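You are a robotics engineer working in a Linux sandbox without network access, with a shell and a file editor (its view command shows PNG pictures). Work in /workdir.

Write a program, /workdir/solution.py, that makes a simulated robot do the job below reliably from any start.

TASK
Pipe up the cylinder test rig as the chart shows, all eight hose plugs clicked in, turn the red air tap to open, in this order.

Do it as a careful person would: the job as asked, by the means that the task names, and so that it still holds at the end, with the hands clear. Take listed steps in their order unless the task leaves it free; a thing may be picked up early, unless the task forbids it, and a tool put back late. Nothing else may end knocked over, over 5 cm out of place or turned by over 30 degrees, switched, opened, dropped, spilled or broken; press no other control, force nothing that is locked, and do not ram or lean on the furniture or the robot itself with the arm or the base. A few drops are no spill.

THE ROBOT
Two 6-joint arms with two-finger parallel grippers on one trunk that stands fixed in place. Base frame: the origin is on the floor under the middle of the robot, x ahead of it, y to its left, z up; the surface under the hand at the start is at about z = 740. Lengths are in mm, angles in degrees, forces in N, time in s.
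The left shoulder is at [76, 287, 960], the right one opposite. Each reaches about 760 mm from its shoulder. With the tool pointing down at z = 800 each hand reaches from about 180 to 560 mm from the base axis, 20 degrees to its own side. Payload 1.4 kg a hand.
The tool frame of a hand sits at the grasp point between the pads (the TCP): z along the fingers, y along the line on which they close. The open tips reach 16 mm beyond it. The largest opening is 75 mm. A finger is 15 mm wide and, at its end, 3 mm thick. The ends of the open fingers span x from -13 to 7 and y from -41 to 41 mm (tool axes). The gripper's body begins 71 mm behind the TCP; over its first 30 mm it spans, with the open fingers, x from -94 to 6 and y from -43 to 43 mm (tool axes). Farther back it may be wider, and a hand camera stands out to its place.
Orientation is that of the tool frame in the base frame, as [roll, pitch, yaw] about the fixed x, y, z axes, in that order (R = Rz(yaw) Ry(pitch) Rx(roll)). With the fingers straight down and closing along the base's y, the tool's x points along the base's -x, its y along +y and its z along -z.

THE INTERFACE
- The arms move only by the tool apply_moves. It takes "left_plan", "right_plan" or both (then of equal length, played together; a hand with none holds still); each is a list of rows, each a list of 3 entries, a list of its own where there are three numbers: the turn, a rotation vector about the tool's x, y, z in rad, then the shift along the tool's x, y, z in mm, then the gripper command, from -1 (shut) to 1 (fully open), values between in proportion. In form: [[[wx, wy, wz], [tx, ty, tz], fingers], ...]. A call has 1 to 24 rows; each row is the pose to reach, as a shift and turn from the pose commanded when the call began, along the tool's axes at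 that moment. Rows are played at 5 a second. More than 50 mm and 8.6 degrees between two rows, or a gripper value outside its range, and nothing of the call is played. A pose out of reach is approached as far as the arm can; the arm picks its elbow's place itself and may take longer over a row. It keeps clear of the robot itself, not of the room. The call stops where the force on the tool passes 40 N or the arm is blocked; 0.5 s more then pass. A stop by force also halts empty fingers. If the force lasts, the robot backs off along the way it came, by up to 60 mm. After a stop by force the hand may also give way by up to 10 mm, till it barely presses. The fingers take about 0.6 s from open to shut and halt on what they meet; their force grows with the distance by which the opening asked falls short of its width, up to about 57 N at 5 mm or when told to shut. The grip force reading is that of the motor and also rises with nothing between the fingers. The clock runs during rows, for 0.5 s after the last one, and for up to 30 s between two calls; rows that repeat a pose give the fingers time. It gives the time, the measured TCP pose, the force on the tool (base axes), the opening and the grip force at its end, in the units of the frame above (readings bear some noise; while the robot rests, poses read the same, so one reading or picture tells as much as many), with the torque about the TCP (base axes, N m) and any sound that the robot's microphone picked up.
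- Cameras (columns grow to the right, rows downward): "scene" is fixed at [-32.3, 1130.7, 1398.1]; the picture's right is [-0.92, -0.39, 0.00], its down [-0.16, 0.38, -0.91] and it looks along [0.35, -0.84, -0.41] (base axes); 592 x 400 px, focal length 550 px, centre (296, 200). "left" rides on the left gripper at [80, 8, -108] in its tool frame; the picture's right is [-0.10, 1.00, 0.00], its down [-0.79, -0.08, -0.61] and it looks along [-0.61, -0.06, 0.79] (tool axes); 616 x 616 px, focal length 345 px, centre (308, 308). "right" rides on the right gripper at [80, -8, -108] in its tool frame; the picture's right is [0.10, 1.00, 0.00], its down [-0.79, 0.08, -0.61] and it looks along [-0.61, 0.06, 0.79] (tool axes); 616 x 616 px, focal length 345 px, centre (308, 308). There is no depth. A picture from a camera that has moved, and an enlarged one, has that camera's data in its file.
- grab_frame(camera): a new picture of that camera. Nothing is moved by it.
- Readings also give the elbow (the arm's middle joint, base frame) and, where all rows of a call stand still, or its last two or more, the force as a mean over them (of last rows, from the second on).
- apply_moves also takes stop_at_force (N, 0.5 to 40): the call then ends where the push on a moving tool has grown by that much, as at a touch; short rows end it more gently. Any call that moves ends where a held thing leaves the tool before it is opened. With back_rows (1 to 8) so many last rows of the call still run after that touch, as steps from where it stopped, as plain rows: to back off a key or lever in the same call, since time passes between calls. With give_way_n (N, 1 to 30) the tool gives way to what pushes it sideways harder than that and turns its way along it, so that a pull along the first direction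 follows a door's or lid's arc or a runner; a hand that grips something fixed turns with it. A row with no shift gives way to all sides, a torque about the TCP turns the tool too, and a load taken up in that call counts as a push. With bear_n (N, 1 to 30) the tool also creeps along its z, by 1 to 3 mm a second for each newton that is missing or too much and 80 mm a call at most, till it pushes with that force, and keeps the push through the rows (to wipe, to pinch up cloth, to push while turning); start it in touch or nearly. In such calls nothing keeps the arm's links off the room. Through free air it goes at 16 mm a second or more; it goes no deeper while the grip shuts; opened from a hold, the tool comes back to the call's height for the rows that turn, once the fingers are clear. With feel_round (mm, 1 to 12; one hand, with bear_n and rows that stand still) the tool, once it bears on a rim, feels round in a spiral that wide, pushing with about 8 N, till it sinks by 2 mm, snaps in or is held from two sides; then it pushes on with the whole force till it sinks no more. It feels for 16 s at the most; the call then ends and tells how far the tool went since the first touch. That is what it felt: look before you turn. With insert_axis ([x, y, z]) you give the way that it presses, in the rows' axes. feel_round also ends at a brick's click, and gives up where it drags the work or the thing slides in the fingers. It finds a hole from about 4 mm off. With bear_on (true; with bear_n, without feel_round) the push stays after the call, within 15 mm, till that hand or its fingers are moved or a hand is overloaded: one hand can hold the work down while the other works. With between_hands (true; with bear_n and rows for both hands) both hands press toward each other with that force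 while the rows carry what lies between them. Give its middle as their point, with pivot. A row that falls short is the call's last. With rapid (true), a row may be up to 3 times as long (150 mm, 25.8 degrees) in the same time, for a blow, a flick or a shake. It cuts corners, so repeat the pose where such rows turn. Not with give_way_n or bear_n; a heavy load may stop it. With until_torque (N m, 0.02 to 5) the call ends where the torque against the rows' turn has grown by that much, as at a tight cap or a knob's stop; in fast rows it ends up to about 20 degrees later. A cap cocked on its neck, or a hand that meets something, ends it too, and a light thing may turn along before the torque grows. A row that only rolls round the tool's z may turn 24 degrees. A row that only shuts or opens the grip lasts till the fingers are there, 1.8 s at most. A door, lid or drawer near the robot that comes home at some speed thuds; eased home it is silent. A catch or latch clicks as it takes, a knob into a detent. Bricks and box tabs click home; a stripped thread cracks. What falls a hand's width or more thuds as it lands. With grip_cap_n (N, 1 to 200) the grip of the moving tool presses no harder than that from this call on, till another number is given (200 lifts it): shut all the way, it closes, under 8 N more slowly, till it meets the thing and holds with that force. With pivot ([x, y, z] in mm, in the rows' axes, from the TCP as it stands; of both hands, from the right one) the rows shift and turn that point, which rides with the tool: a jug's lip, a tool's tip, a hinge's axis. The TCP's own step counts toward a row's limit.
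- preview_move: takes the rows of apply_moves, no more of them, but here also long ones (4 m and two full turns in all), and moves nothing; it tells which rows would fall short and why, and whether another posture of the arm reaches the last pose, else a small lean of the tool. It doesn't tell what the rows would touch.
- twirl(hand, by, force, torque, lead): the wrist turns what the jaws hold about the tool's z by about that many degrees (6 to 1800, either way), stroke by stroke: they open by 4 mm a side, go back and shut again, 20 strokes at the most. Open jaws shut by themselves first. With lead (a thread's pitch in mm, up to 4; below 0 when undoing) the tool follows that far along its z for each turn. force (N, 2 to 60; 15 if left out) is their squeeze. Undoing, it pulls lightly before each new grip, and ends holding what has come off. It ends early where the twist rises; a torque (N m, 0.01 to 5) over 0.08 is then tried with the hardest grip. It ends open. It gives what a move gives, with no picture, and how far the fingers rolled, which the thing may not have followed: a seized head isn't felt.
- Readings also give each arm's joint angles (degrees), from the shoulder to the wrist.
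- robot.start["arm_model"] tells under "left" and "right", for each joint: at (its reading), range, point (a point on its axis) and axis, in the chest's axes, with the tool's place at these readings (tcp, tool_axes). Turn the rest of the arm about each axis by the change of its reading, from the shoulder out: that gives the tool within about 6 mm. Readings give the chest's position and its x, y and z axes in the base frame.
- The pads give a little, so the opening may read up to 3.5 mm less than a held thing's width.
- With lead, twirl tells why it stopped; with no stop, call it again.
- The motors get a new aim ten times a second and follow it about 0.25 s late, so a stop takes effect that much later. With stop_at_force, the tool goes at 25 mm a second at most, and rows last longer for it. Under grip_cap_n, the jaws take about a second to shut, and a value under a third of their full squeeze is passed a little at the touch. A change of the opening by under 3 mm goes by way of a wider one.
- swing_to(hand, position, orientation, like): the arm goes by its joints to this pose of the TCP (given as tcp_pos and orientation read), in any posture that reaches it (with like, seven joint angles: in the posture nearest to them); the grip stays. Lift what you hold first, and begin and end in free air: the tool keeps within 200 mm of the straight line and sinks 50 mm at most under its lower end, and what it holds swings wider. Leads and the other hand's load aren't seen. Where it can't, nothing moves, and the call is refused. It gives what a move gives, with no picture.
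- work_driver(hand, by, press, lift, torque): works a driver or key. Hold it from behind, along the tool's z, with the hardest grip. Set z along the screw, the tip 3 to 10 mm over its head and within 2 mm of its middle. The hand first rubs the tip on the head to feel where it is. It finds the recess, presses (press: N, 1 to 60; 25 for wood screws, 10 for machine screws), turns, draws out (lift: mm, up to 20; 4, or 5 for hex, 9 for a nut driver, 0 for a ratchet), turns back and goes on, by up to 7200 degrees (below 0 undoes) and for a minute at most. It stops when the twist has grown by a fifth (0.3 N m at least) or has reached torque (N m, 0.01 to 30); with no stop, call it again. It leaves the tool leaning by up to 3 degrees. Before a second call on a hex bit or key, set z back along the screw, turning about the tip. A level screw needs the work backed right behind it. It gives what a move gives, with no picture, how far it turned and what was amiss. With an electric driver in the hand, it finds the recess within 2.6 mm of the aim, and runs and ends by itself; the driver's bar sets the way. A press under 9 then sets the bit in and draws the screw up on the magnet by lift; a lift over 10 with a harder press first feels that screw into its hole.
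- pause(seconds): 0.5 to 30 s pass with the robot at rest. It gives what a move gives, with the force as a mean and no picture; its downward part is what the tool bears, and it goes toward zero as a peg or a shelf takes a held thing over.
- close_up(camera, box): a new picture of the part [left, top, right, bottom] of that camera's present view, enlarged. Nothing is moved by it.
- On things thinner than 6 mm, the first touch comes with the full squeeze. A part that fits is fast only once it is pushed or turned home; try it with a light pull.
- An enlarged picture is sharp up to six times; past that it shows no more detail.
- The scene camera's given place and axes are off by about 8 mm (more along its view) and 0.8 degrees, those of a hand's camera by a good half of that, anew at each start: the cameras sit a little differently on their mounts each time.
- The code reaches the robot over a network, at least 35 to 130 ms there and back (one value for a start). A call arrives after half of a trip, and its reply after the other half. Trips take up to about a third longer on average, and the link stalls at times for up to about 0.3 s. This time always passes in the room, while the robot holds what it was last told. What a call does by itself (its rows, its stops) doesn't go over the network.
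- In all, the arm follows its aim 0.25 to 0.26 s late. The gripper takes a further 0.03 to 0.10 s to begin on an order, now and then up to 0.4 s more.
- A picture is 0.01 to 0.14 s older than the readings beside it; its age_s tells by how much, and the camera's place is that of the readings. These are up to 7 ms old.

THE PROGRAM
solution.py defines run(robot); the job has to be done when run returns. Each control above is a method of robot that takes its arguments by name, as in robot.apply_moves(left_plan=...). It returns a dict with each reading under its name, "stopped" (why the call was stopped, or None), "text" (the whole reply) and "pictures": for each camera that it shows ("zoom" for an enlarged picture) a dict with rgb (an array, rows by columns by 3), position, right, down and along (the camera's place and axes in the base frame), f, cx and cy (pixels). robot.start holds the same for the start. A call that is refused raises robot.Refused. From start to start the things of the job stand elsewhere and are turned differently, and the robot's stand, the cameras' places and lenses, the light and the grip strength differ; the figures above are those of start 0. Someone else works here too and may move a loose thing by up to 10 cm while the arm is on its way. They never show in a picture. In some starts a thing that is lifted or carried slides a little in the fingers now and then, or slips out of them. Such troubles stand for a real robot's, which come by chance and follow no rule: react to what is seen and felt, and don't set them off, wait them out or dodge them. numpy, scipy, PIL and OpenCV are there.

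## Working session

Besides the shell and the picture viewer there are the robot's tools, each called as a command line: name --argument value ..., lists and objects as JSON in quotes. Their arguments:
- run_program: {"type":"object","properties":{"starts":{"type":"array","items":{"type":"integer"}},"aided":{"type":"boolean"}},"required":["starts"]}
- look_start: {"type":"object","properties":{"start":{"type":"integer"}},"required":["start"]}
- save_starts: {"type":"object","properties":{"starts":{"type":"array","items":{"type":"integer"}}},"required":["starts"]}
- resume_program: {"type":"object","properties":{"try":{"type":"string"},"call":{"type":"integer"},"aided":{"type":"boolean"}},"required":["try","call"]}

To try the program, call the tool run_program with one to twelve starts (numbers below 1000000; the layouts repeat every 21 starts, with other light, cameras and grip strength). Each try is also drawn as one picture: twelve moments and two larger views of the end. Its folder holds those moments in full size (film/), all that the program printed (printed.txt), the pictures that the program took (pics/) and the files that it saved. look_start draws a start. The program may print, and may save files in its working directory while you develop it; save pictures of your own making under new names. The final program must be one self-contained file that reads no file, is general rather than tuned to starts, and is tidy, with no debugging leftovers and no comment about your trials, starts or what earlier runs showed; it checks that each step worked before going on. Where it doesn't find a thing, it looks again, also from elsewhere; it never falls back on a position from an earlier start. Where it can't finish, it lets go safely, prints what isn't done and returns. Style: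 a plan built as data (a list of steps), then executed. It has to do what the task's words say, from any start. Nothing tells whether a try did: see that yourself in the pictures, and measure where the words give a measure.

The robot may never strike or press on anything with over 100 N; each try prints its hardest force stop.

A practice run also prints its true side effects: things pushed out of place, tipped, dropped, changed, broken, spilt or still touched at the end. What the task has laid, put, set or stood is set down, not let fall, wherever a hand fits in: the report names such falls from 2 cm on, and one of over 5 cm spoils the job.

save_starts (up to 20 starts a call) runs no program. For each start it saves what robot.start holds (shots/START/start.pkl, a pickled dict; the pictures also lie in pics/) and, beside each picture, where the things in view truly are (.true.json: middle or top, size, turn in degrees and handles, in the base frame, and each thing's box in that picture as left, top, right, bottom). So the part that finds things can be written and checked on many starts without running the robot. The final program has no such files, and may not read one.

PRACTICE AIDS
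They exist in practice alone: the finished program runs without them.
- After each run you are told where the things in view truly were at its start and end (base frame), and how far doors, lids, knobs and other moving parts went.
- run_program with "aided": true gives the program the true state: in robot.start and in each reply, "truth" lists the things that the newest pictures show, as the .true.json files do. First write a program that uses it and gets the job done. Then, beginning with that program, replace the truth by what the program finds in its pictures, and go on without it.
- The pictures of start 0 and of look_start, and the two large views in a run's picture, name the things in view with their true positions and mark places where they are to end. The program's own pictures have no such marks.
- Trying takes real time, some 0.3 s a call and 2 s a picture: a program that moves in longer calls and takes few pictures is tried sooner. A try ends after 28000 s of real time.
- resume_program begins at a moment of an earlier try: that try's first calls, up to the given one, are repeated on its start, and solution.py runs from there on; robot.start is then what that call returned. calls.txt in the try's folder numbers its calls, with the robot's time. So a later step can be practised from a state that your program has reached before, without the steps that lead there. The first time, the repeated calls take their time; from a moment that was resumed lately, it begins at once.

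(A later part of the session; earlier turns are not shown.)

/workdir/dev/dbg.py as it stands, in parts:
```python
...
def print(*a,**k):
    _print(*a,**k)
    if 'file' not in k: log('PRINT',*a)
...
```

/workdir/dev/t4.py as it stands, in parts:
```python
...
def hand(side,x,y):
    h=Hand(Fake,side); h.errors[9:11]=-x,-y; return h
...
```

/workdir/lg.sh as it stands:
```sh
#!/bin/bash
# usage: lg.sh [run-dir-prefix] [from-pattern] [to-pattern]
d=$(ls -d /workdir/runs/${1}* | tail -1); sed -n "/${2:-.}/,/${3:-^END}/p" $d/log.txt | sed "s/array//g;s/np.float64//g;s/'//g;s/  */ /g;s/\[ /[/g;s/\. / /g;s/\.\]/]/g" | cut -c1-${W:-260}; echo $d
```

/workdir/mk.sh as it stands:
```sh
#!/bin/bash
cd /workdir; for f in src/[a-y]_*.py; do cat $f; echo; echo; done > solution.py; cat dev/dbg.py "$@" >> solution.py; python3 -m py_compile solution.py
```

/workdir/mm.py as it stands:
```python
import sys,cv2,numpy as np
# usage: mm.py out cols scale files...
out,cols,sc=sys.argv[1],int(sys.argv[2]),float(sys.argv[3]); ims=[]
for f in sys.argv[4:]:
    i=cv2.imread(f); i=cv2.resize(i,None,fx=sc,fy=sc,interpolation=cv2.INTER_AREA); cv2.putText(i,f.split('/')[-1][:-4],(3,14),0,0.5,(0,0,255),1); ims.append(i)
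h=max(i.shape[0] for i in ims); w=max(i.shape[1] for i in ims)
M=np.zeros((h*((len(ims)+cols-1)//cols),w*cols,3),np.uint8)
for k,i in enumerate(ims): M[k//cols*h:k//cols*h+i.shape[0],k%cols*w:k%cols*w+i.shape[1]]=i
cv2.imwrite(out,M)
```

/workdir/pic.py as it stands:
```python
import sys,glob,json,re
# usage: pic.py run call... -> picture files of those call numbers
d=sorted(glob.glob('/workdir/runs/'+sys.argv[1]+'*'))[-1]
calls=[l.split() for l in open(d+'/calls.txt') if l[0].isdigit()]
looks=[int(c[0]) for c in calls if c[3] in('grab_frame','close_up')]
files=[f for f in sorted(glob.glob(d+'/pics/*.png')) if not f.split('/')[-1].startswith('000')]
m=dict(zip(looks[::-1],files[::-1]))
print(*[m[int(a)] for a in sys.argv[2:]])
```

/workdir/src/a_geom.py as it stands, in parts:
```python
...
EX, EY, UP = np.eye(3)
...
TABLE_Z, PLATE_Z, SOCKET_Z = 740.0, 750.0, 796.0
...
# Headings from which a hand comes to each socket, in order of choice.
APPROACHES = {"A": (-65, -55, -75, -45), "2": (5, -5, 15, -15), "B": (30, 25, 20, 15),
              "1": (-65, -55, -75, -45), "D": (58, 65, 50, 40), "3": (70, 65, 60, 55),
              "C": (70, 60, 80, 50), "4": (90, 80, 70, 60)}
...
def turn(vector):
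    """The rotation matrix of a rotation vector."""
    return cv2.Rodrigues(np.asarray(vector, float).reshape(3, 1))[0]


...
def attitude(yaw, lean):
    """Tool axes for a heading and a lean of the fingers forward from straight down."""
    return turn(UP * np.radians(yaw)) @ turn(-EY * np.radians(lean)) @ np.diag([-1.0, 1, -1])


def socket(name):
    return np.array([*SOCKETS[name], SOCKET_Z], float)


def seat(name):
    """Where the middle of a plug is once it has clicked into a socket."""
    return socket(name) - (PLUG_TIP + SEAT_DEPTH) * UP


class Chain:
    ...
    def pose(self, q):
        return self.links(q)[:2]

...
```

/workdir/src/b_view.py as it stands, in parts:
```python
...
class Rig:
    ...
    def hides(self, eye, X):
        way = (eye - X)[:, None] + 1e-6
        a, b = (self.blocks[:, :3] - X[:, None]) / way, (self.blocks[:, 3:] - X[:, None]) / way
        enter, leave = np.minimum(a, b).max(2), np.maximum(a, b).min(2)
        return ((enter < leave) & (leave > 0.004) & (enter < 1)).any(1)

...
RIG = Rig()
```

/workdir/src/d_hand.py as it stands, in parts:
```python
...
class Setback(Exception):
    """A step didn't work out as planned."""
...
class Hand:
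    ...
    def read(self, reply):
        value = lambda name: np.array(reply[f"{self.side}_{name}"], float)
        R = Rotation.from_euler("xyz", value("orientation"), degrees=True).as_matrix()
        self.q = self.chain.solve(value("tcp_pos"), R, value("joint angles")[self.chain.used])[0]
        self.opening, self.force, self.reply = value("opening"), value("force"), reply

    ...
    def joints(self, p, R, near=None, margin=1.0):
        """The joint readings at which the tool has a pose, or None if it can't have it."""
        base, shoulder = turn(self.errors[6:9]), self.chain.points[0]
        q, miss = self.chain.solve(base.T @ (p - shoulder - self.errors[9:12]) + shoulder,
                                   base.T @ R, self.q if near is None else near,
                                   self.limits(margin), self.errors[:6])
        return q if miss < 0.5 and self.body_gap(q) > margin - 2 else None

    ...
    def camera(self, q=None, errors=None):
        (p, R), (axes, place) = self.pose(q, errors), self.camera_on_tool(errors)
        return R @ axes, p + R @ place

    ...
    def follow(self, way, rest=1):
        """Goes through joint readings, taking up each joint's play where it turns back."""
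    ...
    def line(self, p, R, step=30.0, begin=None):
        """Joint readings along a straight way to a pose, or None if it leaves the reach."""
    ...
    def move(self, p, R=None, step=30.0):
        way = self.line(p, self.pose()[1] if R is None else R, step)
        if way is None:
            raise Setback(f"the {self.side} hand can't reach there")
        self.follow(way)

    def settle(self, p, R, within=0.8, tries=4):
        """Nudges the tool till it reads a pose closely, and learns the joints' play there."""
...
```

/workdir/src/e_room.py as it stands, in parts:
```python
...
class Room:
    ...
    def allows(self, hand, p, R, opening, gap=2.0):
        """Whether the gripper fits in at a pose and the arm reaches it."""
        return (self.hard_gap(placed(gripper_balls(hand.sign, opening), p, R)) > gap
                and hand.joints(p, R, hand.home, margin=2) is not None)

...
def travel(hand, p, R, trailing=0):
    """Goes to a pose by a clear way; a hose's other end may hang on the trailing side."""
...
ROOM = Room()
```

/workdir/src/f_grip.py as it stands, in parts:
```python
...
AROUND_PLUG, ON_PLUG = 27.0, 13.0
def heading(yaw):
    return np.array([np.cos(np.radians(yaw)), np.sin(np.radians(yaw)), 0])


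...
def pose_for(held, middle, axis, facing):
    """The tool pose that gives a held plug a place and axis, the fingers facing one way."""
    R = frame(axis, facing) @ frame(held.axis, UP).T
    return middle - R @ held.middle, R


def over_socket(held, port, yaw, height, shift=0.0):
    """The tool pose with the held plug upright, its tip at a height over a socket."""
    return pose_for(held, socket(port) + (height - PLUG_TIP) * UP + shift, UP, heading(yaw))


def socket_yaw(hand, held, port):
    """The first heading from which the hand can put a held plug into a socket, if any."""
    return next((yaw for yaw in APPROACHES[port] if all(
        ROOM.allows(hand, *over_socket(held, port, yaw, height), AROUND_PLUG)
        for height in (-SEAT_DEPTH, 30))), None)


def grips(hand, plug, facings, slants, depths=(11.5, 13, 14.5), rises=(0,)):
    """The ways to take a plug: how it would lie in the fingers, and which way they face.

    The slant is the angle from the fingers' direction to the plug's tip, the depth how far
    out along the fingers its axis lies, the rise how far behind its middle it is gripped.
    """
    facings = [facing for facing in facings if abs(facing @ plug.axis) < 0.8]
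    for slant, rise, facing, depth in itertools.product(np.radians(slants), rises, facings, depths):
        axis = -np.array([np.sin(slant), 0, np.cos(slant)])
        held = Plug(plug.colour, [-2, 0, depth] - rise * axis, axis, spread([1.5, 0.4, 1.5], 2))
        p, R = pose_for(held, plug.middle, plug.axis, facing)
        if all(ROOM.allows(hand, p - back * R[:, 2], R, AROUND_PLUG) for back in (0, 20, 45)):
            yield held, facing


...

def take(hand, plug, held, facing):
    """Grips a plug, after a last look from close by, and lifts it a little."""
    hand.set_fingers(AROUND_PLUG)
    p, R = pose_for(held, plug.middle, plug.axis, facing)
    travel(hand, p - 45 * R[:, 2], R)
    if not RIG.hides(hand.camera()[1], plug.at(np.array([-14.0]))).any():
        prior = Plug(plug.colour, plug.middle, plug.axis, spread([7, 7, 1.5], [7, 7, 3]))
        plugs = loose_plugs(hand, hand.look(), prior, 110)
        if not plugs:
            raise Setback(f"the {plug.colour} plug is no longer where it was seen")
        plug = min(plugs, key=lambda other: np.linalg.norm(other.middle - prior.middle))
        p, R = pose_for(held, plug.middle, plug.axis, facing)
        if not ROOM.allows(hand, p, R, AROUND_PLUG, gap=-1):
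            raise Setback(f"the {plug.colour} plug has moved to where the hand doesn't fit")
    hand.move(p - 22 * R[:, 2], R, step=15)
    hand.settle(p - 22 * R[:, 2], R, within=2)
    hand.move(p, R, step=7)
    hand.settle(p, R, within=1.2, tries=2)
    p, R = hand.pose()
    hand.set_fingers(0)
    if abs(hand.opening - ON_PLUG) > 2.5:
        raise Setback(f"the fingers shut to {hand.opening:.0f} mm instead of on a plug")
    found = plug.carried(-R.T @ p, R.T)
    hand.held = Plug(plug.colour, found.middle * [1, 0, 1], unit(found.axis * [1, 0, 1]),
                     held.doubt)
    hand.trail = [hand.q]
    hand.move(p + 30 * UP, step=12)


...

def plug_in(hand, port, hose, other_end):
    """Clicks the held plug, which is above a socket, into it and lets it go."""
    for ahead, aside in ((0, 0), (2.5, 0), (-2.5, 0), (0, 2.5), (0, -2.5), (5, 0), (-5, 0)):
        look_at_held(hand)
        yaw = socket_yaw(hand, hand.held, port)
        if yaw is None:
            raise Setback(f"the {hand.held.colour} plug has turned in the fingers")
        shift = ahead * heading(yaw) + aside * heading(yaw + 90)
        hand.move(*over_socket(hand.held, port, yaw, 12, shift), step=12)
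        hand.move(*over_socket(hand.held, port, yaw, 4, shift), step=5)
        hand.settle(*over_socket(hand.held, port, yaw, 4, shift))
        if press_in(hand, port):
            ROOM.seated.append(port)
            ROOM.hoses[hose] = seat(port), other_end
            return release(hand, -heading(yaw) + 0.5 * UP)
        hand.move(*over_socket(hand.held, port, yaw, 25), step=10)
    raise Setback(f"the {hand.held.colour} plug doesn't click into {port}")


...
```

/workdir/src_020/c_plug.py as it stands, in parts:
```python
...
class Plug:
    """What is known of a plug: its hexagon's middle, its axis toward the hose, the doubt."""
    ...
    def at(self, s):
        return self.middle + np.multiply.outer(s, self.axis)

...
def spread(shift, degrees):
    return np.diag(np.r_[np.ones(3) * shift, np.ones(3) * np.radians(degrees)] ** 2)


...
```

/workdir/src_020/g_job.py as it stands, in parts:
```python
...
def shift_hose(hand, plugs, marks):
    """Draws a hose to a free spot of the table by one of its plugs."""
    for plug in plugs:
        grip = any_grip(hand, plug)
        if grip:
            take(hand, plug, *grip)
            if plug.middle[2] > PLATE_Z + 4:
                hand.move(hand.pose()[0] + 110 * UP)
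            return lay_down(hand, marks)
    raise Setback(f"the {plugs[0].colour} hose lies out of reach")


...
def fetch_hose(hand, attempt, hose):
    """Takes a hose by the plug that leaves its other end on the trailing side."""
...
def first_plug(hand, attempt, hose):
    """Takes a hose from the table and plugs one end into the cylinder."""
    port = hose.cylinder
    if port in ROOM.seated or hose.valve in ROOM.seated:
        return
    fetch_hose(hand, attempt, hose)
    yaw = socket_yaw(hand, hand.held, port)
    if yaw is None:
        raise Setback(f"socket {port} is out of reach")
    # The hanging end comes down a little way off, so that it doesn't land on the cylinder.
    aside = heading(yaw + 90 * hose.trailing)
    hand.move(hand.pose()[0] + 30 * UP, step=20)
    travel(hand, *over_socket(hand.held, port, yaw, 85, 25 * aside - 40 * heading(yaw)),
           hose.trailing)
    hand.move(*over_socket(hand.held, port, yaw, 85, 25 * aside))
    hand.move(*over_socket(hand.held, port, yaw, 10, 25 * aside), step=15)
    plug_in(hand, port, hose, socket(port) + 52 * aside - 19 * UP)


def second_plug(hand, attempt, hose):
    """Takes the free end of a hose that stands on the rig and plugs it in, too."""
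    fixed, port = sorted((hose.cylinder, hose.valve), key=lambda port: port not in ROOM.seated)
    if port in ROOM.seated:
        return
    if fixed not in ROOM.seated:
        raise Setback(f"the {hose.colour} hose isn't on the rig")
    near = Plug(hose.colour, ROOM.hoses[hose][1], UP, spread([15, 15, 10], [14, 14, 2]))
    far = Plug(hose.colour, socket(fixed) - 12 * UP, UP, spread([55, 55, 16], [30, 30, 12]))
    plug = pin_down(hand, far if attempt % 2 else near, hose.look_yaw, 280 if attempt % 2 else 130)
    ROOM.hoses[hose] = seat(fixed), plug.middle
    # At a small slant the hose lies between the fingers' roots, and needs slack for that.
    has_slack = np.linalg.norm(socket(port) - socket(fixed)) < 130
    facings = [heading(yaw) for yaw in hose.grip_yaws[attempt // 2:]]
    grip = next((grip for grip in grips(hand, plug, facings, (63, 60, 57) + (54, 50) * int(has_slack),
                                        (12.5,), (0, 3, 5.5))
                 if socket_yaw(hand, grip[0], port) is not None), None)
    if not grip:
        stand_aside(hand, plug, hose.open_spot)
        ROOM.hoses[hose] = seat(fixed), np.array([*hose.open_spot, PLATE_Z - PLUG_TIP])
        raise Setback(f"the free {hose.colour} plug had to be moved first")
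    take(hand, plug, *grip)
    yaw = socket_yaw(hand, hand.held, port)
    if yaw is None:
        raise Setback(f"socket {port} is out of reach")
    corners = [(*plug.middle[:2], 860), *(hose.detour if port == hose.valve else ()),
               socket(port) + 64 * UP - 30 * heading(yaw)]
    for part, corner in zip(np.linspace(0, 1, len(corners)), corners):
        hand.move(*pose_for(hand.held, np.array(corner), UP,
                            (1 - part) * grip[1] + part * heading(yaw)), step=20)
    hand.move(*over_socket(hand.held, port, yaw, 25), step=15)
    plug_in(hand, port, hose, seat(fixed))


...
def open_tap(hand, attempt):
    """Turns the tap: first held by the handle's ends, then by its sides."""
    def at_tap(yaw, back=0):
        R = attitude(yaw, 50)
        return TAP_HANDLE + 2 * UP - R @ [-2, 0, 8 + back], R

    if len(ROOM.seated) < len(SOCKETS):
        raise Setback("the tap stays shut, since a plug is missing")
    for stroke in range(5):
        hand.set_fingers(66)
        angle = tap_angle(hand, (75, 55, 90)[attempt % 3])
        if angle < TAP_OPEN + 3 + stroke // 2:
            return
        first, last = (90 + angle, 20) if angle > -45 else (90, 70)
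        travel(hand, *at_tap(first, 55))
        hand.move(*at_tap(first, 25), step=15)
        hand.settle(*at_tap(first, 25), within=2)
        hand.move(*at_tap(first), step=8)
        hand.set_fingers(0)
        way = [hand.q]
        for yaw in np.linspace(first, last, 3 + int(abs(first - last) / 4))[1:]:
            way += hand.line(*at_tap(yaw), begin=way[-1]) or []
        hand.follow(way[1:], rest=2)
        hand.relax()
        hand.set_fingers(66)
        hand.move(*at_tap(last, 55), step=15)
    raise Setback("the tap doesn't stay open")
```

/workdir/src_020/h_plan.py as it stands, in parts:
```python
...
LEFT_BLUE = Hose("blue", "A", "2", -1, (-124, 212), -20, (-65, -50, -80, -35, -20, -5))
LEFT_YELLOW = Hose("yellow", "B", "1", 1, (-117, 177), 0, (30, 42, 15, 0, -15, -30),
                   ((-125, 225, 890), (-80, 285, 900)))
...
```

```bash
cd /workdir && cat > dev/ed.py <<'EOF'
def sub(f,a,b,n=1):
    f='/workdir/'+f; s=open(f).read(); assert s.count(a)>=1,(f,a); open(f,'w').write(s.replace(a,b) if n==0 else s.replace(a,b,n))
EOF
python3 - <<'EOF'
exec(open('/workdir/dev/ed.py').read())
sub('src/a_geom.py','"B": (30, 25, 20, 15)','"B": (42, 38, 34, 30, 22)')
sub('src/f_grip.py','''def grips(hand,''','''def way_in(hand, p, R):
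    """From where the open fingers can come to a pose: along their length, or more from above."""
    if not ROOM.allows(hand, p, R, AROUND_PLUG):
        return None
    offsets = (up * UP - back * R[:, 2] for back, up in ((45, 0), (27, 15), (20, 24)))
    return next((offset for offset in offsets if all(
        ROOM.allows(hand, p + part * offset, R, AROUND_PLUG) for part in (0.5, 1))), None)


def grips(hand,''')
sub('src/f_grip.py','''        p, R = pose_for(held, plug.middle, plug.axis, facing)
        if all(ROOM.allows(hand, p - back * R[:, 2], R, AROUND_PLUG) for back in (0, 20, 45)):
            yield held, facing
''','''        if way_in(hand, *pose_for(held, plug.middle, plug.axis, facing)) is not None:
            yield held, facing
''')
sub('src/f_grip.py','''def take(hand,''','''def lift(hand, height):
    """Raises the hand; far out, where the wrist can bend no more, it leans forward for that."""
    p, R = hand.pose()
    for lean in np.radians((0, 5, 10, 20)):
        way = hand.line(p + height * UP, R @ turn(-lean * EY), step=12 + height / 10)
        if way:
            return hand.follow(way)
    raise Setback(f"the {hand.side} hand can't rise there")


def take(hand,''')
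sub('src/f_grip.py','''    travel(hand, p - 45 * R[:, 2], R)
    if not RIG.hides(hand.camera()[1], plug.at(np.array([-14.0]))).any():
        prior = Plug(plug.colour, plug.middle, plug.axis, spread([7, 7, 1.5], [7, 7, 3]))
''','''    offset = way_in(hand, p, R)
    travel(hand, p + offset, R)
    if not RIG.hides(hand.camera()[1], plug.at(np.array([-14.0]))).any():
        off = 3 if plug.middle[2] > PLATE_Z + 10 else 7
        prior = Plug(plug.colour, plug.middle, plug.axis, spread([off, off, 1.5], [7, 7, 3]))
''')
sub('src/f_grip.py','''    hand.move(p - 22 * R[:, 2], R, step=15)
    hand.settle(p - 22 * R[:, 2], R, within=2)
''','''    hand.move(p + offset / 2, R, step=15)
    hand.settle(p + offset / 2, R, within=2)
''')
sub('src/f_grip.py','    hand.move(p + 30 * UP, step=12)\n','    lift(hand, 30)\n')
sub('src/f_grip.py','def plug_in(hand, port, hose, other_end):','def plug_in(hand, port, hose):')
sub('src/f_grip.py','''            ROOM.hoses[hose] = seat(port), other_end
''','''            ends = [seat(end) for end in (hose.cylinder, hose.valve) if end in ROOM.seated]
            free_end = socket(port) + 54 * heading(yaw + 84 * hose.trailing) - 19 * UP
            ROOM.hoses[hose] = (ends + [free_end])[:2]
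''')
sub('src/g_job.py','                hand.move(hand.pose()[0] + 110 * UP)\n','                lift(hand, 110)\n')
sub('src/g_job.py','''    """Takes a hose from the table and plugs one end into the cylinder."""
    port = hose.cylinder
    if port in ROOM.seated or hose.valve in ROOM.seated:
        return
    fetch_hose(hand, attempt, hose)
    yaw = socket_yaw(hand, hand.held, port)
    if yaw is None:
        raise Setback(f"socket {port} is out of reach")
    # The hanging end comes down a little way off, so that it doesn't land on the cylinder.
    aside = heading(yaw + 90 * hose.trailing)
    hand.move(hand.pose()[0] + 30 * UP, step=20)
    travel(hand, *over_socket(hand.held, port, yaw, 85, 25 * aside - 40 * heading(yaw)),
           hose.trailing)
    hand.move(*over_socket(hand.held, port, yaw, 85, 25 * aside))
    hand.move(*over_socket(hand.held, port, yaw, 10, 25 * aside), step=15)
    plug_in(hand, port, hose, socket(port) + 52 * aside - 19 * UP)
''','''    """Takes a hose from the table and plugs one end into the cylinder."""
    def way_down(yaw):
        # The hanging end comes down a little way off, so that it doesn't land on the cylinder.
        aside = 25 * heading(yaw + 90 * hose.trailing)
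        return [over_socket(hand.held, port, yaw, height, aside - back * heading(yaw))
                for height, back in ((85, 40), (85, 0), (10, 0))]

    port = hose.cylinder
    if port in ROOM.seated or hose.valve in ROOM.seated:
        return
    fetch_hose(hand, attempt, hose)
    poses = next((poses for poses in map(way_down, APPROACHES[port])
                  if all(ROOM.allows(hand, *pose, ON_PLUG) for pose in poses)), None)
    if poses is None:
        raise Setback(f"socket {port} is out of reach")
    lift(hand, 30)
    travel(hand, *poses[0], hose.trailing)
    hand.move(*poses[1])
    hand.move(*poses[2], step=15)
    plug_in(hand, port, hose)
''')
sub('src/g_job.py','plug_in(hand, port, hose, seat(fixed))','plug_in(hand, port, hose)')
sub('src/g_job.py','''    has_slack = np.linalg.norm(socket(port) - socket(fixed)) < 130
    facings = [heading(yaw) for yaw in hose.grip_yaws[attempt // 2:]]
    grip = next((grip for grip in grips(hand, plug, facings, (63, 60, 57) + (54, 50) * int(has_slack),
                                        (12.5,), (0, 3, 5.5))
''','''    has_slack = np.linalg.norm(socket(port) - socket(fixed)) < 130
    slants = (63, 60, 57, 54, 50, 45) if has_slack else (63, 60, 57)
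    facings = [heading(yaw) for yaw in np.roll(hose.grip_yaws, -(attempt // 2))]
    grip = next((grip for grip in grips(hand, plug, facings, slants, (12.5,), (0, 3, 5.5))
''')
sub('src/g_job.py','''        R = attitude(yaw, 50)
''','''        R = attitude(yaw, 53)
''')
sub('src/g_job.py','''        first, last = (90 + angle, 20) if angle > -45 else (90, 70)
''','''        first, last = (90 + min(angle, 0), 22) if angle > -45 else (90, 70)
        while first > 78 and hand.joints(*at_tap(first, 55), hand.home, margin=5) is None:
            first -= 3
''')
sub('src/h_plan.py','(30, 42, 15, 0, -15, -30)','(38, 28, 15, 0, -15, -27)')
EOF
python3 - <<'EOF'
exec(open('/workdir/dev/t4.py').read())
R=attitude(0,-27); print(attitude(0,-17)-R@turn(-np.radians(10)*EY))
EOF
python3 dev/t19.py | cut -c1-20,85-
```

```text
[[ 0.  0. -0.]
 [ 0.  0.  0.]
 [ 0.  0.  0.]]
rig 469 -55
   30 [-99. 192.] [ 45:0 30:0 15:0 0:60 -15:0 -30:0 -45:0
   35 [-103.  190.] 0 45:0 30:63 15:60 0:57 -15:57 -30:0 -45:0
   40 [-107.  187.] 0 45:63 30:60 15:60 0:57 -15:57 -30:54 -45:57
   45 [-111.  184.] 5:57 -30:50 -45:57
rig 469 -105
   30 [-99. 192.] [ 45:0 30:0 15:0 0:60 -15:0 -30:0 -45:0
   35 [-103.  190.] 0 45:0 30:63 15:60 0:57 -15:57 -30:0 -45:0
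   40 [-107.  187.] 5:57 -30:57 -45:57
   45 [-111.  184.] 5:57 -30:57 -45:57
rig 469 -155
   30 [-99. 192.] [ 45:0 30:0 15:0 0:60 -15:0 -30:0 -45:0
   35 [-103.  190.] :57 -30:0 -45:0
   40 [-107.  187.] 5:57 -30:57 -45:57
   45 [-111.  184.] 
rig 519 -55
   30 [-99. 192.] [ 45:0 30:0 15:0 0:60 -15:0 -30:0 -45:0
   35 [-103.  190.] 0 45:0 30:63 15:60 0:57 -15:57 -30:0 -45:0
   40 [-107.  187.] 0 45:63 30:60 15:60 0:57 -15:57 -30:57 -45:57
   45 [-111.  184.] 0 45:63 30:60 15:60 0:57 -15:57 -30:57 -45:57
rig 519 -155
   30 [-99. 192.] [ 45:0 30:0 15:0 0:60 -15:0 -30:0 -45:0
   35 [-103.  190.] 0 45:0 30:63 15:60 0:57 -15:57 -30:0 -45:0
   40 [-107.  187.] 5:57 -30:57 -45:57
   45 [-111.  184.] 
rig 569 -5
   30 [-99. 192.] [ 45:0 30:0 15:0 0:60 -15:0 -30:0 -45:0
   35 [-103.  190.] 0 45:0 30:63 15:60 0:57 -15:57 -30:0 -45:0
   40 [-107.  187.] 0 45:63 30:60 15:60 0:57 -15:57 -30:57 -45:57
   45 [-111.  184.] 0 45:63 30:60 15:60 0:57 -15:57 -30:57 -45:57
rig 569 -205
   30 [-99. 192.] [ 45:0 30:0 15:0 0:60 -15:0 -30:0 -45:0
   35 [-103.  190.] 
   40 [-107.  187.] 
   45 [-111.  184.] 
```

```bash
cd /workdir && ./mk.sh dev/none.py
```

```text
(no output)
```

run_program --starts '[4,7,6]' --aided true

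```text
start 4: the program ran to its end; ended at 505 s after 351 calls; force stops 0; side effects: none; picture: runs/022_start4/film.png
truly, at the start (base frame, mm): yellow air hose middle [456.0, 268.0, 744.0]; yellow hose plug middle [384.0, 330.0, 748.0], turned 65.0 degrees; yellow hose plug middle [362.0, 281.0, 748.0], turned 65.0 degrees; blue air hose middle [380.0, 272.0, 749.0]; blue hose plug middle [288.0, 263.0, 748.0], turned 110.0 degrees; blue hose plug middle [306.0, 212.0, 748.0], turned 110.0 degrees; yellow air hose middle [390.0, -194.0, 744.0]; yellow hose plug middle [297.0, -172.0, 748.0], turned 93.0 degrees; yellow hose plug middle [300.0, -226.0, 748.0], turned 93.0 degrees; blue air hose middle [424.0, -355.0, 744.0]; blue hose plug middle [359.0, -286.0, 748.0], turned 60.0 degrees; blue hose plug middle [332.0, -332.0, 748.0], turned 60.0 degrees; red air tap middle [466.0, -105.0, 796.0], turned to 0.0 degrees (shut 0.0, open -90.0); piping chart middle [630.0, 23.0, 873.0], turned -88.0 degrees
truly, at the end (base frame, mm): yellow air hose middle [438.0, 75.0, 896.0]; yellow hose plug middle [469.0, 120.0, 806.0], turned 27.0 degrees; yellow hose plug middle [394.0, 35.0, 806.0], turned 132.0 degrees; blue air hose middle [438.0, 101.0, 893.0]; blue hose plug middle [394.0, 125.0, 807.0], turned 30.0 degrees; blue hose plug middle [469.0, 70.0, 806.0], turned 98.0 degrees; yellow air hose middle [395.0, 7.0, 892.0]; yellow hose plug middle [319.0, -15.0, 806.0], turned 147.0 degrees; yellow hose plug middle [469.0, 20.0, 806.0], turned 158.0 degrees; blue air hose middle [394.0, -59.0, 890.0]; blue hose plug middle [320.0, -105.0, 807.0], turned 160.0 degrees; blue hose plug middle [469.0, -30.0, 806.0], turned -163.0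 degrees; red air tap middle [469.0, -102.0, 796.0], turned to -90.0 degrees (shut 0.0, open -90.0); valve bonnet middle [281.0, -472.0, 767.0], turned 90.0 degrees; valve bonnet middle [344.0, -470.0, 767.0], turned 85.0 degrees; valve bonnet middle [404.0, -472.0, 767.0], turned 91.0 degrees
truly, parts that move: red air tap turns from 0 (shut) to -90 (open) degrees: 0 at the start, -90 to 0 on the way, -90 at the end
blue hose into 2: the blue plug has moved to where the hand doesn't fit
blue hose into 4: the blue plug has moved to where the hand doesn't fit
The rig is piped up and the tap is open.

start 7: the program ran to its end; ended at 495 s after 341 calls; force stops 0; side effects: none; picture: runs/022_start7/film.png
truly, at the start (base frame, mm): yellow air hose middle [461.0, 260.0, 745.0]; yellow hose plug middle [370.0, 290.0, 748.0], turned 89.0 degrees; yellow hose plug middle [369.0, 234.0, 748.0], turned 89.0 degrees; blue air hose middle [346.0, 225.0, 744.0]; blue hose plug middle [251.0, 225.0, 748.0], turned 106.0 degrees; blue hose plug middle [265.0, 174.0, 748.0], turned 106.0 degrees; yellow air hose middle [389.0, -242.0, 744.0]; yellow hose plug middle [298.0, -215.0, 748.0], turned 90.0 degrees; yellow hose plug middle [298.0, -269.0, 748.0], turned 90.0 degrees; blue air hose middle [423.0, -395.0, 744.0]; blue hose plug middle [328.0, -384.0, 748.0], turned 100.0 degrees; blue hose plug middle [338.0, -437.0, 748.0], turned 100.0 degrees; red air tap middle [466.0, -155.0, 796.0], turned to 0.0 degrees (shut 0.0, open -90.0); blue t-shirt middle [218.0, 553.0, 766.0], its own corners (two of the hem, then the upper outer ends) [[329.0, 500.0, 742.0], [208.0, 477.0, 742.0], [311.0, 623.0, 751.0], [305.0, 425.0, 741.0]], the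 middle of its top edge [117.0, 519.0, 743.0], 17% lying open; valve bonnet middle [344.0, -520.0, 767.0], turned 85.0 degrees; valve bonnet middle [281.0, -522.0, 767.0], turned 90.0 degrees
truly, at the end (base frame, mm): yellow air hose middle [439.0, 24.0, 895.0]; yellow hose plug middle [469.0, 70.0, 806.0], turned 24.0 degrees; yellow hose plug middle [394.0, -15.0, 806.0], turned 128.0 degrees; blue air hose middle [439.0, 49.0, 894.0]; blue hose plug middle [394.0, 75.0, 806.0], turned 27.0 degrees; blue hose plug middle [469.0, 20.0, 806.0], turned 100.0 degrees; yellow air hose middle [395.0, -42.0, 892.0]; yellow hose plug middle [320.0, -65.0, 806.0], turned 148.0 degrees; yellow hose plug middle [469.0, -30.0, 806.0], turned 159.0 degrees; blue air hose middle [394.0, -110.0, 890.0]; blue hose plug middle [320.0, -155.0, 806.0], turned 161.0 degrees; blue hose plug middle [469.0, -80.0, 806.0], turned -161.0 degrees; red air tap middle [469.0, -152.0, 796.0], turned to -90.0 degrees (shut 0.0, open -90.0); valve bonnet middle [281.0, -522.0, 767.0], turned 90.0 degrees; valve bonnet middle [344.0, -520.0, 767.0], turned 85.0 degrees; valve bonnet middle [404.0, -522.0, 767.0], turned 91.0 degrees
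truly, parts that move: red air tap turns from 0 (shut) to -90 (open) degrees: 0 at the start, -90 to 0 on the way, -90 at the end
The rig is piped up and the tap is open.

start 6: the program ran to its end; ended at 683 s after 449 calls; force stops 0; side effects: none; picture: runs/022_start6/film.png
truly, at the start (base frame, mm): yellow air hose middle [441.0, 338.0, 744.0]; yellow hose plug middle [362.0, 392.0, 748.0], turned 73.0 degrees; yellow hose plug middle [345.0, 341.0, 748.0], turned 71.0 degrees; blue air hose middle [530.0, 331.0, 746.0]; blue hose plug middle [435.0, 327.0, 749.0], turned 108.0 degrees; blue hose plug middle [453.0, 275.0, 748.0], turned 110.0 degrees; yellow air hose middle [434.0, -129.0, 744.0]; yellow hose plug middle [337.0, -133.0, 748.0], turned 110.0 degrees; yellow hose plug middle [356.0, -183.0, 748.0], turned 110.0 degrees; blue air hose middle [565.0, -208.0, 744.0]; blue hose plug middle [471.0, -216.0, 748.0], turned 111.0 degrees; blue hose plug middle [490.0, -267.0, 748.0], turned 111.0 degrees; red air tap middle [566.0, -55.0, 796.0], turned to 0.0 degrees (shut 0.0, open -90.0); valve bonnet middle [381.0, -422.0, 767.0], turned 90.0 degrees; valve bonnet middle [444.0, -419.0, 767.0], turned 85.0 degrees
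truly, at the end (base frame, mm): yellow air hose middle [539.0, 125.0, 895.0]; yellow hose plug middle [569.0, 170.0, 806.0], turned 26.0 degrees; yellow hose plug middle [494.0, 85.0, 806.0], turned 131.0 degrees; blue air hose middle [538.0, 149.0, 895.0]; blue hose plug middle [494.0, 175.0, 806.0], turned 27.0 degrees; blue hose plug middle [568.0, 120.0, 807.0], turned 110.0 degrees; yellow air hose middle [494.0, 61.0, 876.0]; yellow hose plug middle [568.0, 70.0, 806.0], turned 162.0 degrees; blue air hose middle [494.0, -12.0, 890.0]; blue hose plug middle [419.0, -55.0, 806.0], turned 159.0 degrees; blue hose plug middle [569.0, 20.0, 806.0], turned 179.0 degrees; red air tap middle [569.0, -52.0, 796.0], turned to -90.0 degrees (shut 0.0, open -90.0); valve bonnet middle [381.0, -422.0, 767.0], turned 90.0 degrees; valve body middle [380.0, -487.0, 764.0], turned -83.0 degrees; valve bonnet middle [444.0, -419.0, 767.0], turned 85.0 degrees; valve body middle [442.0, -489.0, 764.0], turned -92.0 degrees
truly, parts that move: red air tap turns from 0 (shut) to -90 (open) degrees: 0 at the start, -90 to 0 on the way, -90 at the end
find the rig: the rig isn't in view
yellow hose into D: stopped in row 4 (right hand): the held thing left the tool; the commanded pose is now the measured one
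yellow hose into 3: no loose yellow plug is to be seen
blue hose into C: the right hand can't reach there
The rig is piped up and the tap is open.
```

```bash
cd /workdir; W=230 ./lg.sh 022_start6 'STEP find the rig right' 'STEP check' | grep -v -E 'heldfit|^ travel|settle'; ls runs/022_start6/film
```

```text
STEP find the rig right #169 t249
PRINT find the rig: the rig isnt in view
 released #174 t262 [289.8 -98.2 1052.4][0 14 -0] F[-2 -3 -3] op26.8
STEP yellow hose into D right #185 t281
 survey [[-213.3 -129.5 748 ] az21 t86 s0.80 d[-0.3 -1.5 0 ] Ty110t90, [-235.1 -81 748.7] az21 t88 s0.74 d[-3.1 -3 0.7] Ty110t90]
 loose #193 agree 76 [[-234.4 -79.1 748.1] az20 t90 s0.79 d[-2.4 -1.1 0.1] Ty110t90]
 took #201 t309 [-228.5 -77.1 787.6][21 -5 0] F[-1 1 -2] op13.0 [-0.8 0 9.9] a85.2 b-0.0
 released #207 t318 [-225.8 -186.6 826.6][-0 -5 0] F[-1 0 -2] op26.8
 laid
 survey [[-228.6 -180.6 748.5] az21 t84 s0.73 d[-2.6 -1.6 -0.5] Ty111t83, [-220.9 -150 747.8] az-20 t84 s0.72 d[-1.9 -2 -0.2] Ty70t90]
 loose #216 agree 25 [[-221 -150.7 748.7] az-21 t88 s0.80 d[-2 -2.7 0.7] Ty70t90]
 took #222 t347 [-215.8 -151.8 781.8][-21 -26 0] F[1 -0 -2] op11.9 [-4 -0 14.2] a62.8 b0.0
 # 224 apply_moves STOP: stopped in row 4 (right hand): the held thing left the tool; the commanded pose is now the measured one {heard: thud}
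PRINT yellow hose into D: stopped in row 4 (right hand): the held thing left the tool; the commanded pose is now the measured one
 released #228 t355 [-186.8 -144.6 883.2][-14 -18 7] F[-1 -0 -2] op27.1
 survey [[-198.8 -150.7 747.7] az19 t81 s0.74 d[-1.8 -0.7 -1.3] Ty107t83, [-190.4 -122.7 748.4] az-23 t87 s0.71 d[-2.4 -0.7 0.4] Ty67t90]
 loose #237 agree 36 [[-190 -124.8 748.7] az-23 t89 s0.84 d[-2 -2.8 0.7] Ty67t90, [-200 -152.1 748.3] az11 t86 s0.50 d[-3 -2.1 -0.7] Ty107t83]
 took #243 t381 [-182.1 -129.1 777.9][-23 -25 -0] F[0 -1 -1] op13.0 [-6.3 0 13.8] a62.2 b0.0
 held #249 t391 [-140.3 63.3 834.3][58 62 0] F[1 -1 1] op13.0 [-1.4 0.7 17.2] a75.3 b-0.3 | [-133.1 76.3 823.1] az57 t13 s0.75 d[-1.1 0.3 -0.9] Ty156t13
 # 259 apply_moves {heard: snap}
 press D True [1 0.2 5.1] (-2,0,-6.3|4) (-3,-0,-11.0|7) (-5,1,-14.6|11) (-6,1,-20.2|13) (-0,-1,-14.0|1) (1,-0,-11.7|-6) (-1,0,-14.2|2)
 released #265 t412 [-190.6 21.8 843.4][58 75 -0] F[1 2 -6] op26.8
STEP yellow hose into 3 right #265 t412
 loose #268 agree 178 []
 loose #271 agree 159 [[-136.4 56.5 803.6] az-131 t24 s0.55 d[2.6 -15.5 8.6] Ty160t38]
 loose #274 agree 209 []
 loose #275 agree 209 []
 loose #278 agree 180 []
 loose #279 agree 180 []
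 loose #282 agree 137 []
 loose #283 agree 137 []
PRINT yellow hose into 3: no loose yellow plug is to be seen
 loose #287 agree 185 [[-142.9 69.5 796.2] az155 t39 s0.70 d[-3.9 -2.5 1.2] Ty160t38]
 loose #290 agree 202 [[-139.1 69.8 794.6] az151 t38 s0.80 d[-0.1 -2.2 -0.4] Ty160t38]
 loose #293 agree 134 [[-138.8 69.8 794.5] az153 t38 s0.77 d[0.2 -2.2 -0.5] Ty160t38]
 took #298 t452 [-149.1 58.7 832.8][90 52 -34] F[0 0 -3] op13.0 [0.2 -0 14.1] a63.0 b-0.0
 held #306 t463 [-5.5 111.9 857.1][70 63 -0] F[-5 -4 -1] op13.0 [-2.2 0.1 16 ] a63.3 b-0.0 | [-0.3 126.2 847.3] az71 t0 s0.78 d[-0.3 1.2 1.3] Ty161t1
 # 313 apply_moves STOP: stopped in row 2 (right hand): the arm was blocked; the commanded pose is now the measured one {heard: snap}
 press 3 True [0.4 0.7 4.2] (0,-0,-5.7|6) (-1,0,-10.2|8) (-1,-0,-12.9|11) (-4,0,-15.7|13) (-1,2,-12.1|2) (-1,2,-13.2|3) (1,1,-9.7|-2) (-1,1,-13.0|3)
 released #319 t480 [-25 52.3 845.6][70 63 -0] F[4 2 -2] op26.8
STEP blue hose into C right #319 t480
 survey [[-82.3 -214.7 747.7] az40 t88 s0.55 d[-5.3 2.3 -0.3] Ty113t90]
 survey [[-76.5 -217.5 747.9] az25 t88 s0.60 d[0.5 -0.5 -0.1] Ty113t90]
 loose #332 agree 77 [[-86.6 -205.2 749.2] az42 t90 s0.82 d[0.4 -2.2 1.2] Ty132t90, [-77 -219.7 749.3] az23 t90 s0.81 d[0 -2.7 1.3] Ty113t90]
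PRINT blue hose into C: the right hand cant reach there
 survey [[-76.9 -217.1 748.1] az25 t86 s0.62 d[0.1 -0.1 0.1] Ty113t90]
 survey [[-91.4 -203.9 748.4] az43 t89 s0.62 d[-4.4 -0.9 0.4] Ty132t90, [-77.2 -217.3 747.8] az26 t89 s0.53 d[-0.2 -0.3 -0.2] Ty113t90]
 loose #346 agree 43 [[-90.1 -203.8 749 ] az42 t91 s0.82 d[-3.1 -0.8 1 ] Ty132t90, [-80.4 -218.3 749 ] az23 t91 s0.73 d[-3.4 -1.3 1 ] Ty113t90]
 took #355 t541 [-83.4 -199.6 791 ][42 -19 -0] F[1 0 -2] op13.0 [-1.7 0 11.4] a71.2 b0.0
 held #361 t550 [-130.1 -18.7 834.4][70 71 -0] F[-1 -0 2] op13.0 [-4.8 0.1 9.8] a70.8 b-0.3 | [-126.5 -8.4 831.3] az-78 t0 s0.78 d[-0.5 -0.4 -0.7] Ty159t1
 # 367 apply_moves {heard: snap}
 press C True [0.2 -0.1 4.8] (-2,1,-5.1|5) (-2,0,-9.2|7) (-2,1,-12.2|13) (-3,-0,-17.5|12) (-1,1,-13.1|-2) (-0,1,-11.6|-7) (-1,1,-13.4|2)
 released #373 t566 [-175.3 -68 840.4][70 71 -0] F[3 2 -4] op26.8
STEP blue hose into 4 right #373 t566
 loose #376 agree 132 [[-100.4 -12.1 772.8] az-26 t8 s0.73 d[-0.4 0.9 -0.2] Ty161t8]
 loose #379 agree 137 [[-100.5 -12.9 772.1] az-18 t8 s0.72 d[-0.5 0.1 -0.9] Ty161t8]
 loose #382 agree 34 [[-101.2 -11.4 772.3] az-27 t8 s0.74 d[-1.2 1.6 -0.7] Ty161t8]
 took #386 t584 [-104.4 -21.6 811.7][60 63 8] F[2 -0 -3] op13.0 [-1.1 0 12.1] a63.1 b-0.0
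 held #394 t593 [2.6 63.4 853.5][90 63 -0] F[1 -1 0] op13.0 [-1.5 0.1 12.9] a63.6 b0.6 | [2.5 75.6 844.6] az168 t1 s0.84 d[0.5 1.6 1.6] Ty179t1
 # 404 apply_moves {heard: snap}
 press 4 True [1.5 0.8 5.7] (1,-0,-6.9|4) (0,-0,-10.2|9) (1,-1,-12.2|11) (-0,0,-17.9|13) (0,2,-11.3|-1) (1,1,-9.4|-3) (1,2,-11.6|1)
 released #410 t613 [-0.9 3.5 843.9][90 64 1] F[-0 0 -3] op26.8
STEP check the plugs right #410 t613
/workdir/runs/022_start6
00_0s.png
01_32s.png
02_67s.png
03_99s.png
04_125s.png
05_161s.png
06_225s.png
07_281s.png
08_353s.png
09_440s.png
10_608s.png
11_683s.png
```

View /workdir/runs/022_start6/film.png

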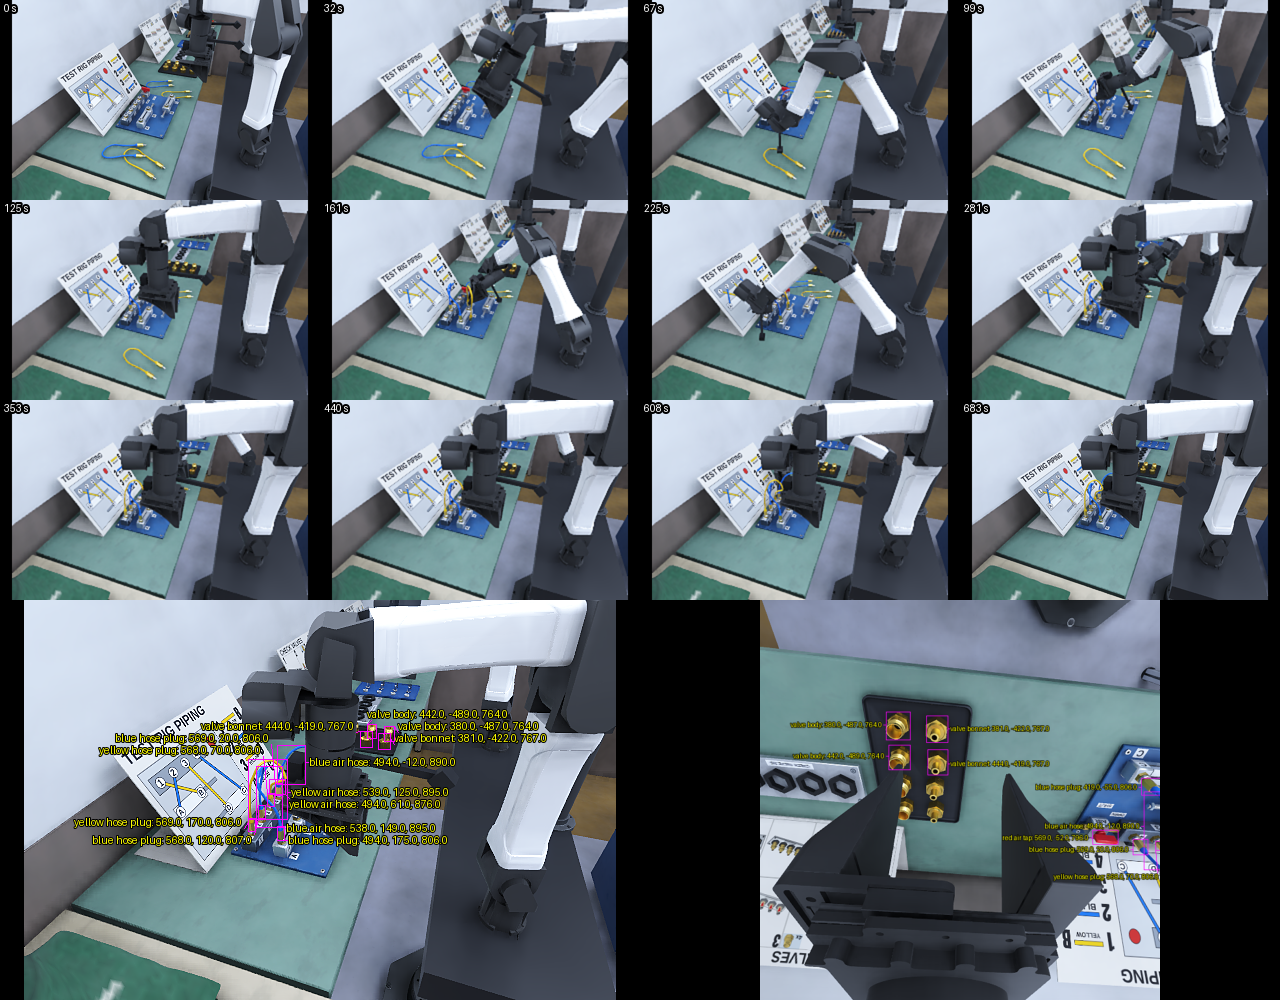

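```bash
cd /workdir; grep -E 'grab_frame' runs/022_start6/calls.txt | awk '{printf "%s ",$1}'; python3 mm.py /tmp/m.png 4 0.62 $(python3 pic.py 022_start6 172 188 190 192 210 212 231 236 248 267 286 322) && echo ok
```

```text
3 5 7 9 11 13 15 18 30 48 51 54 64 84 86 89 100 119 122 135 145 153 171 177 179 181 183 185 187 189 192 210 212 215 231 233 236 248 267 270 273 277 281 286 289 292 305 322 324 326 328 331 336 338 340 342 345 360 375 378 381 393 413 415 417 419 422 435 447 Traceback (most recent call last):
  File "/workdir/pic.py", line 8, in <module>
    print(*[m[int(a)] for a in sys.argv[2:]])
            ~^^^^^^^^
KeyError: 172
Traceback (most recent call last):
  File "/workdir/mm.py", line 6, in <module>
    h=max(i.shape[0] for i in ims); w=max(i.shape[1] for i in ims)
ValueError: max() iterable argument is empty
```

```bash
cd /workdir && python3 mm.py /tmp/m.png 4 0.62 $(python3 pic.py 022_start6 171 189 192 210 215 231 248 267 289 322 415 419) && echo ok
```

```text
ok
```

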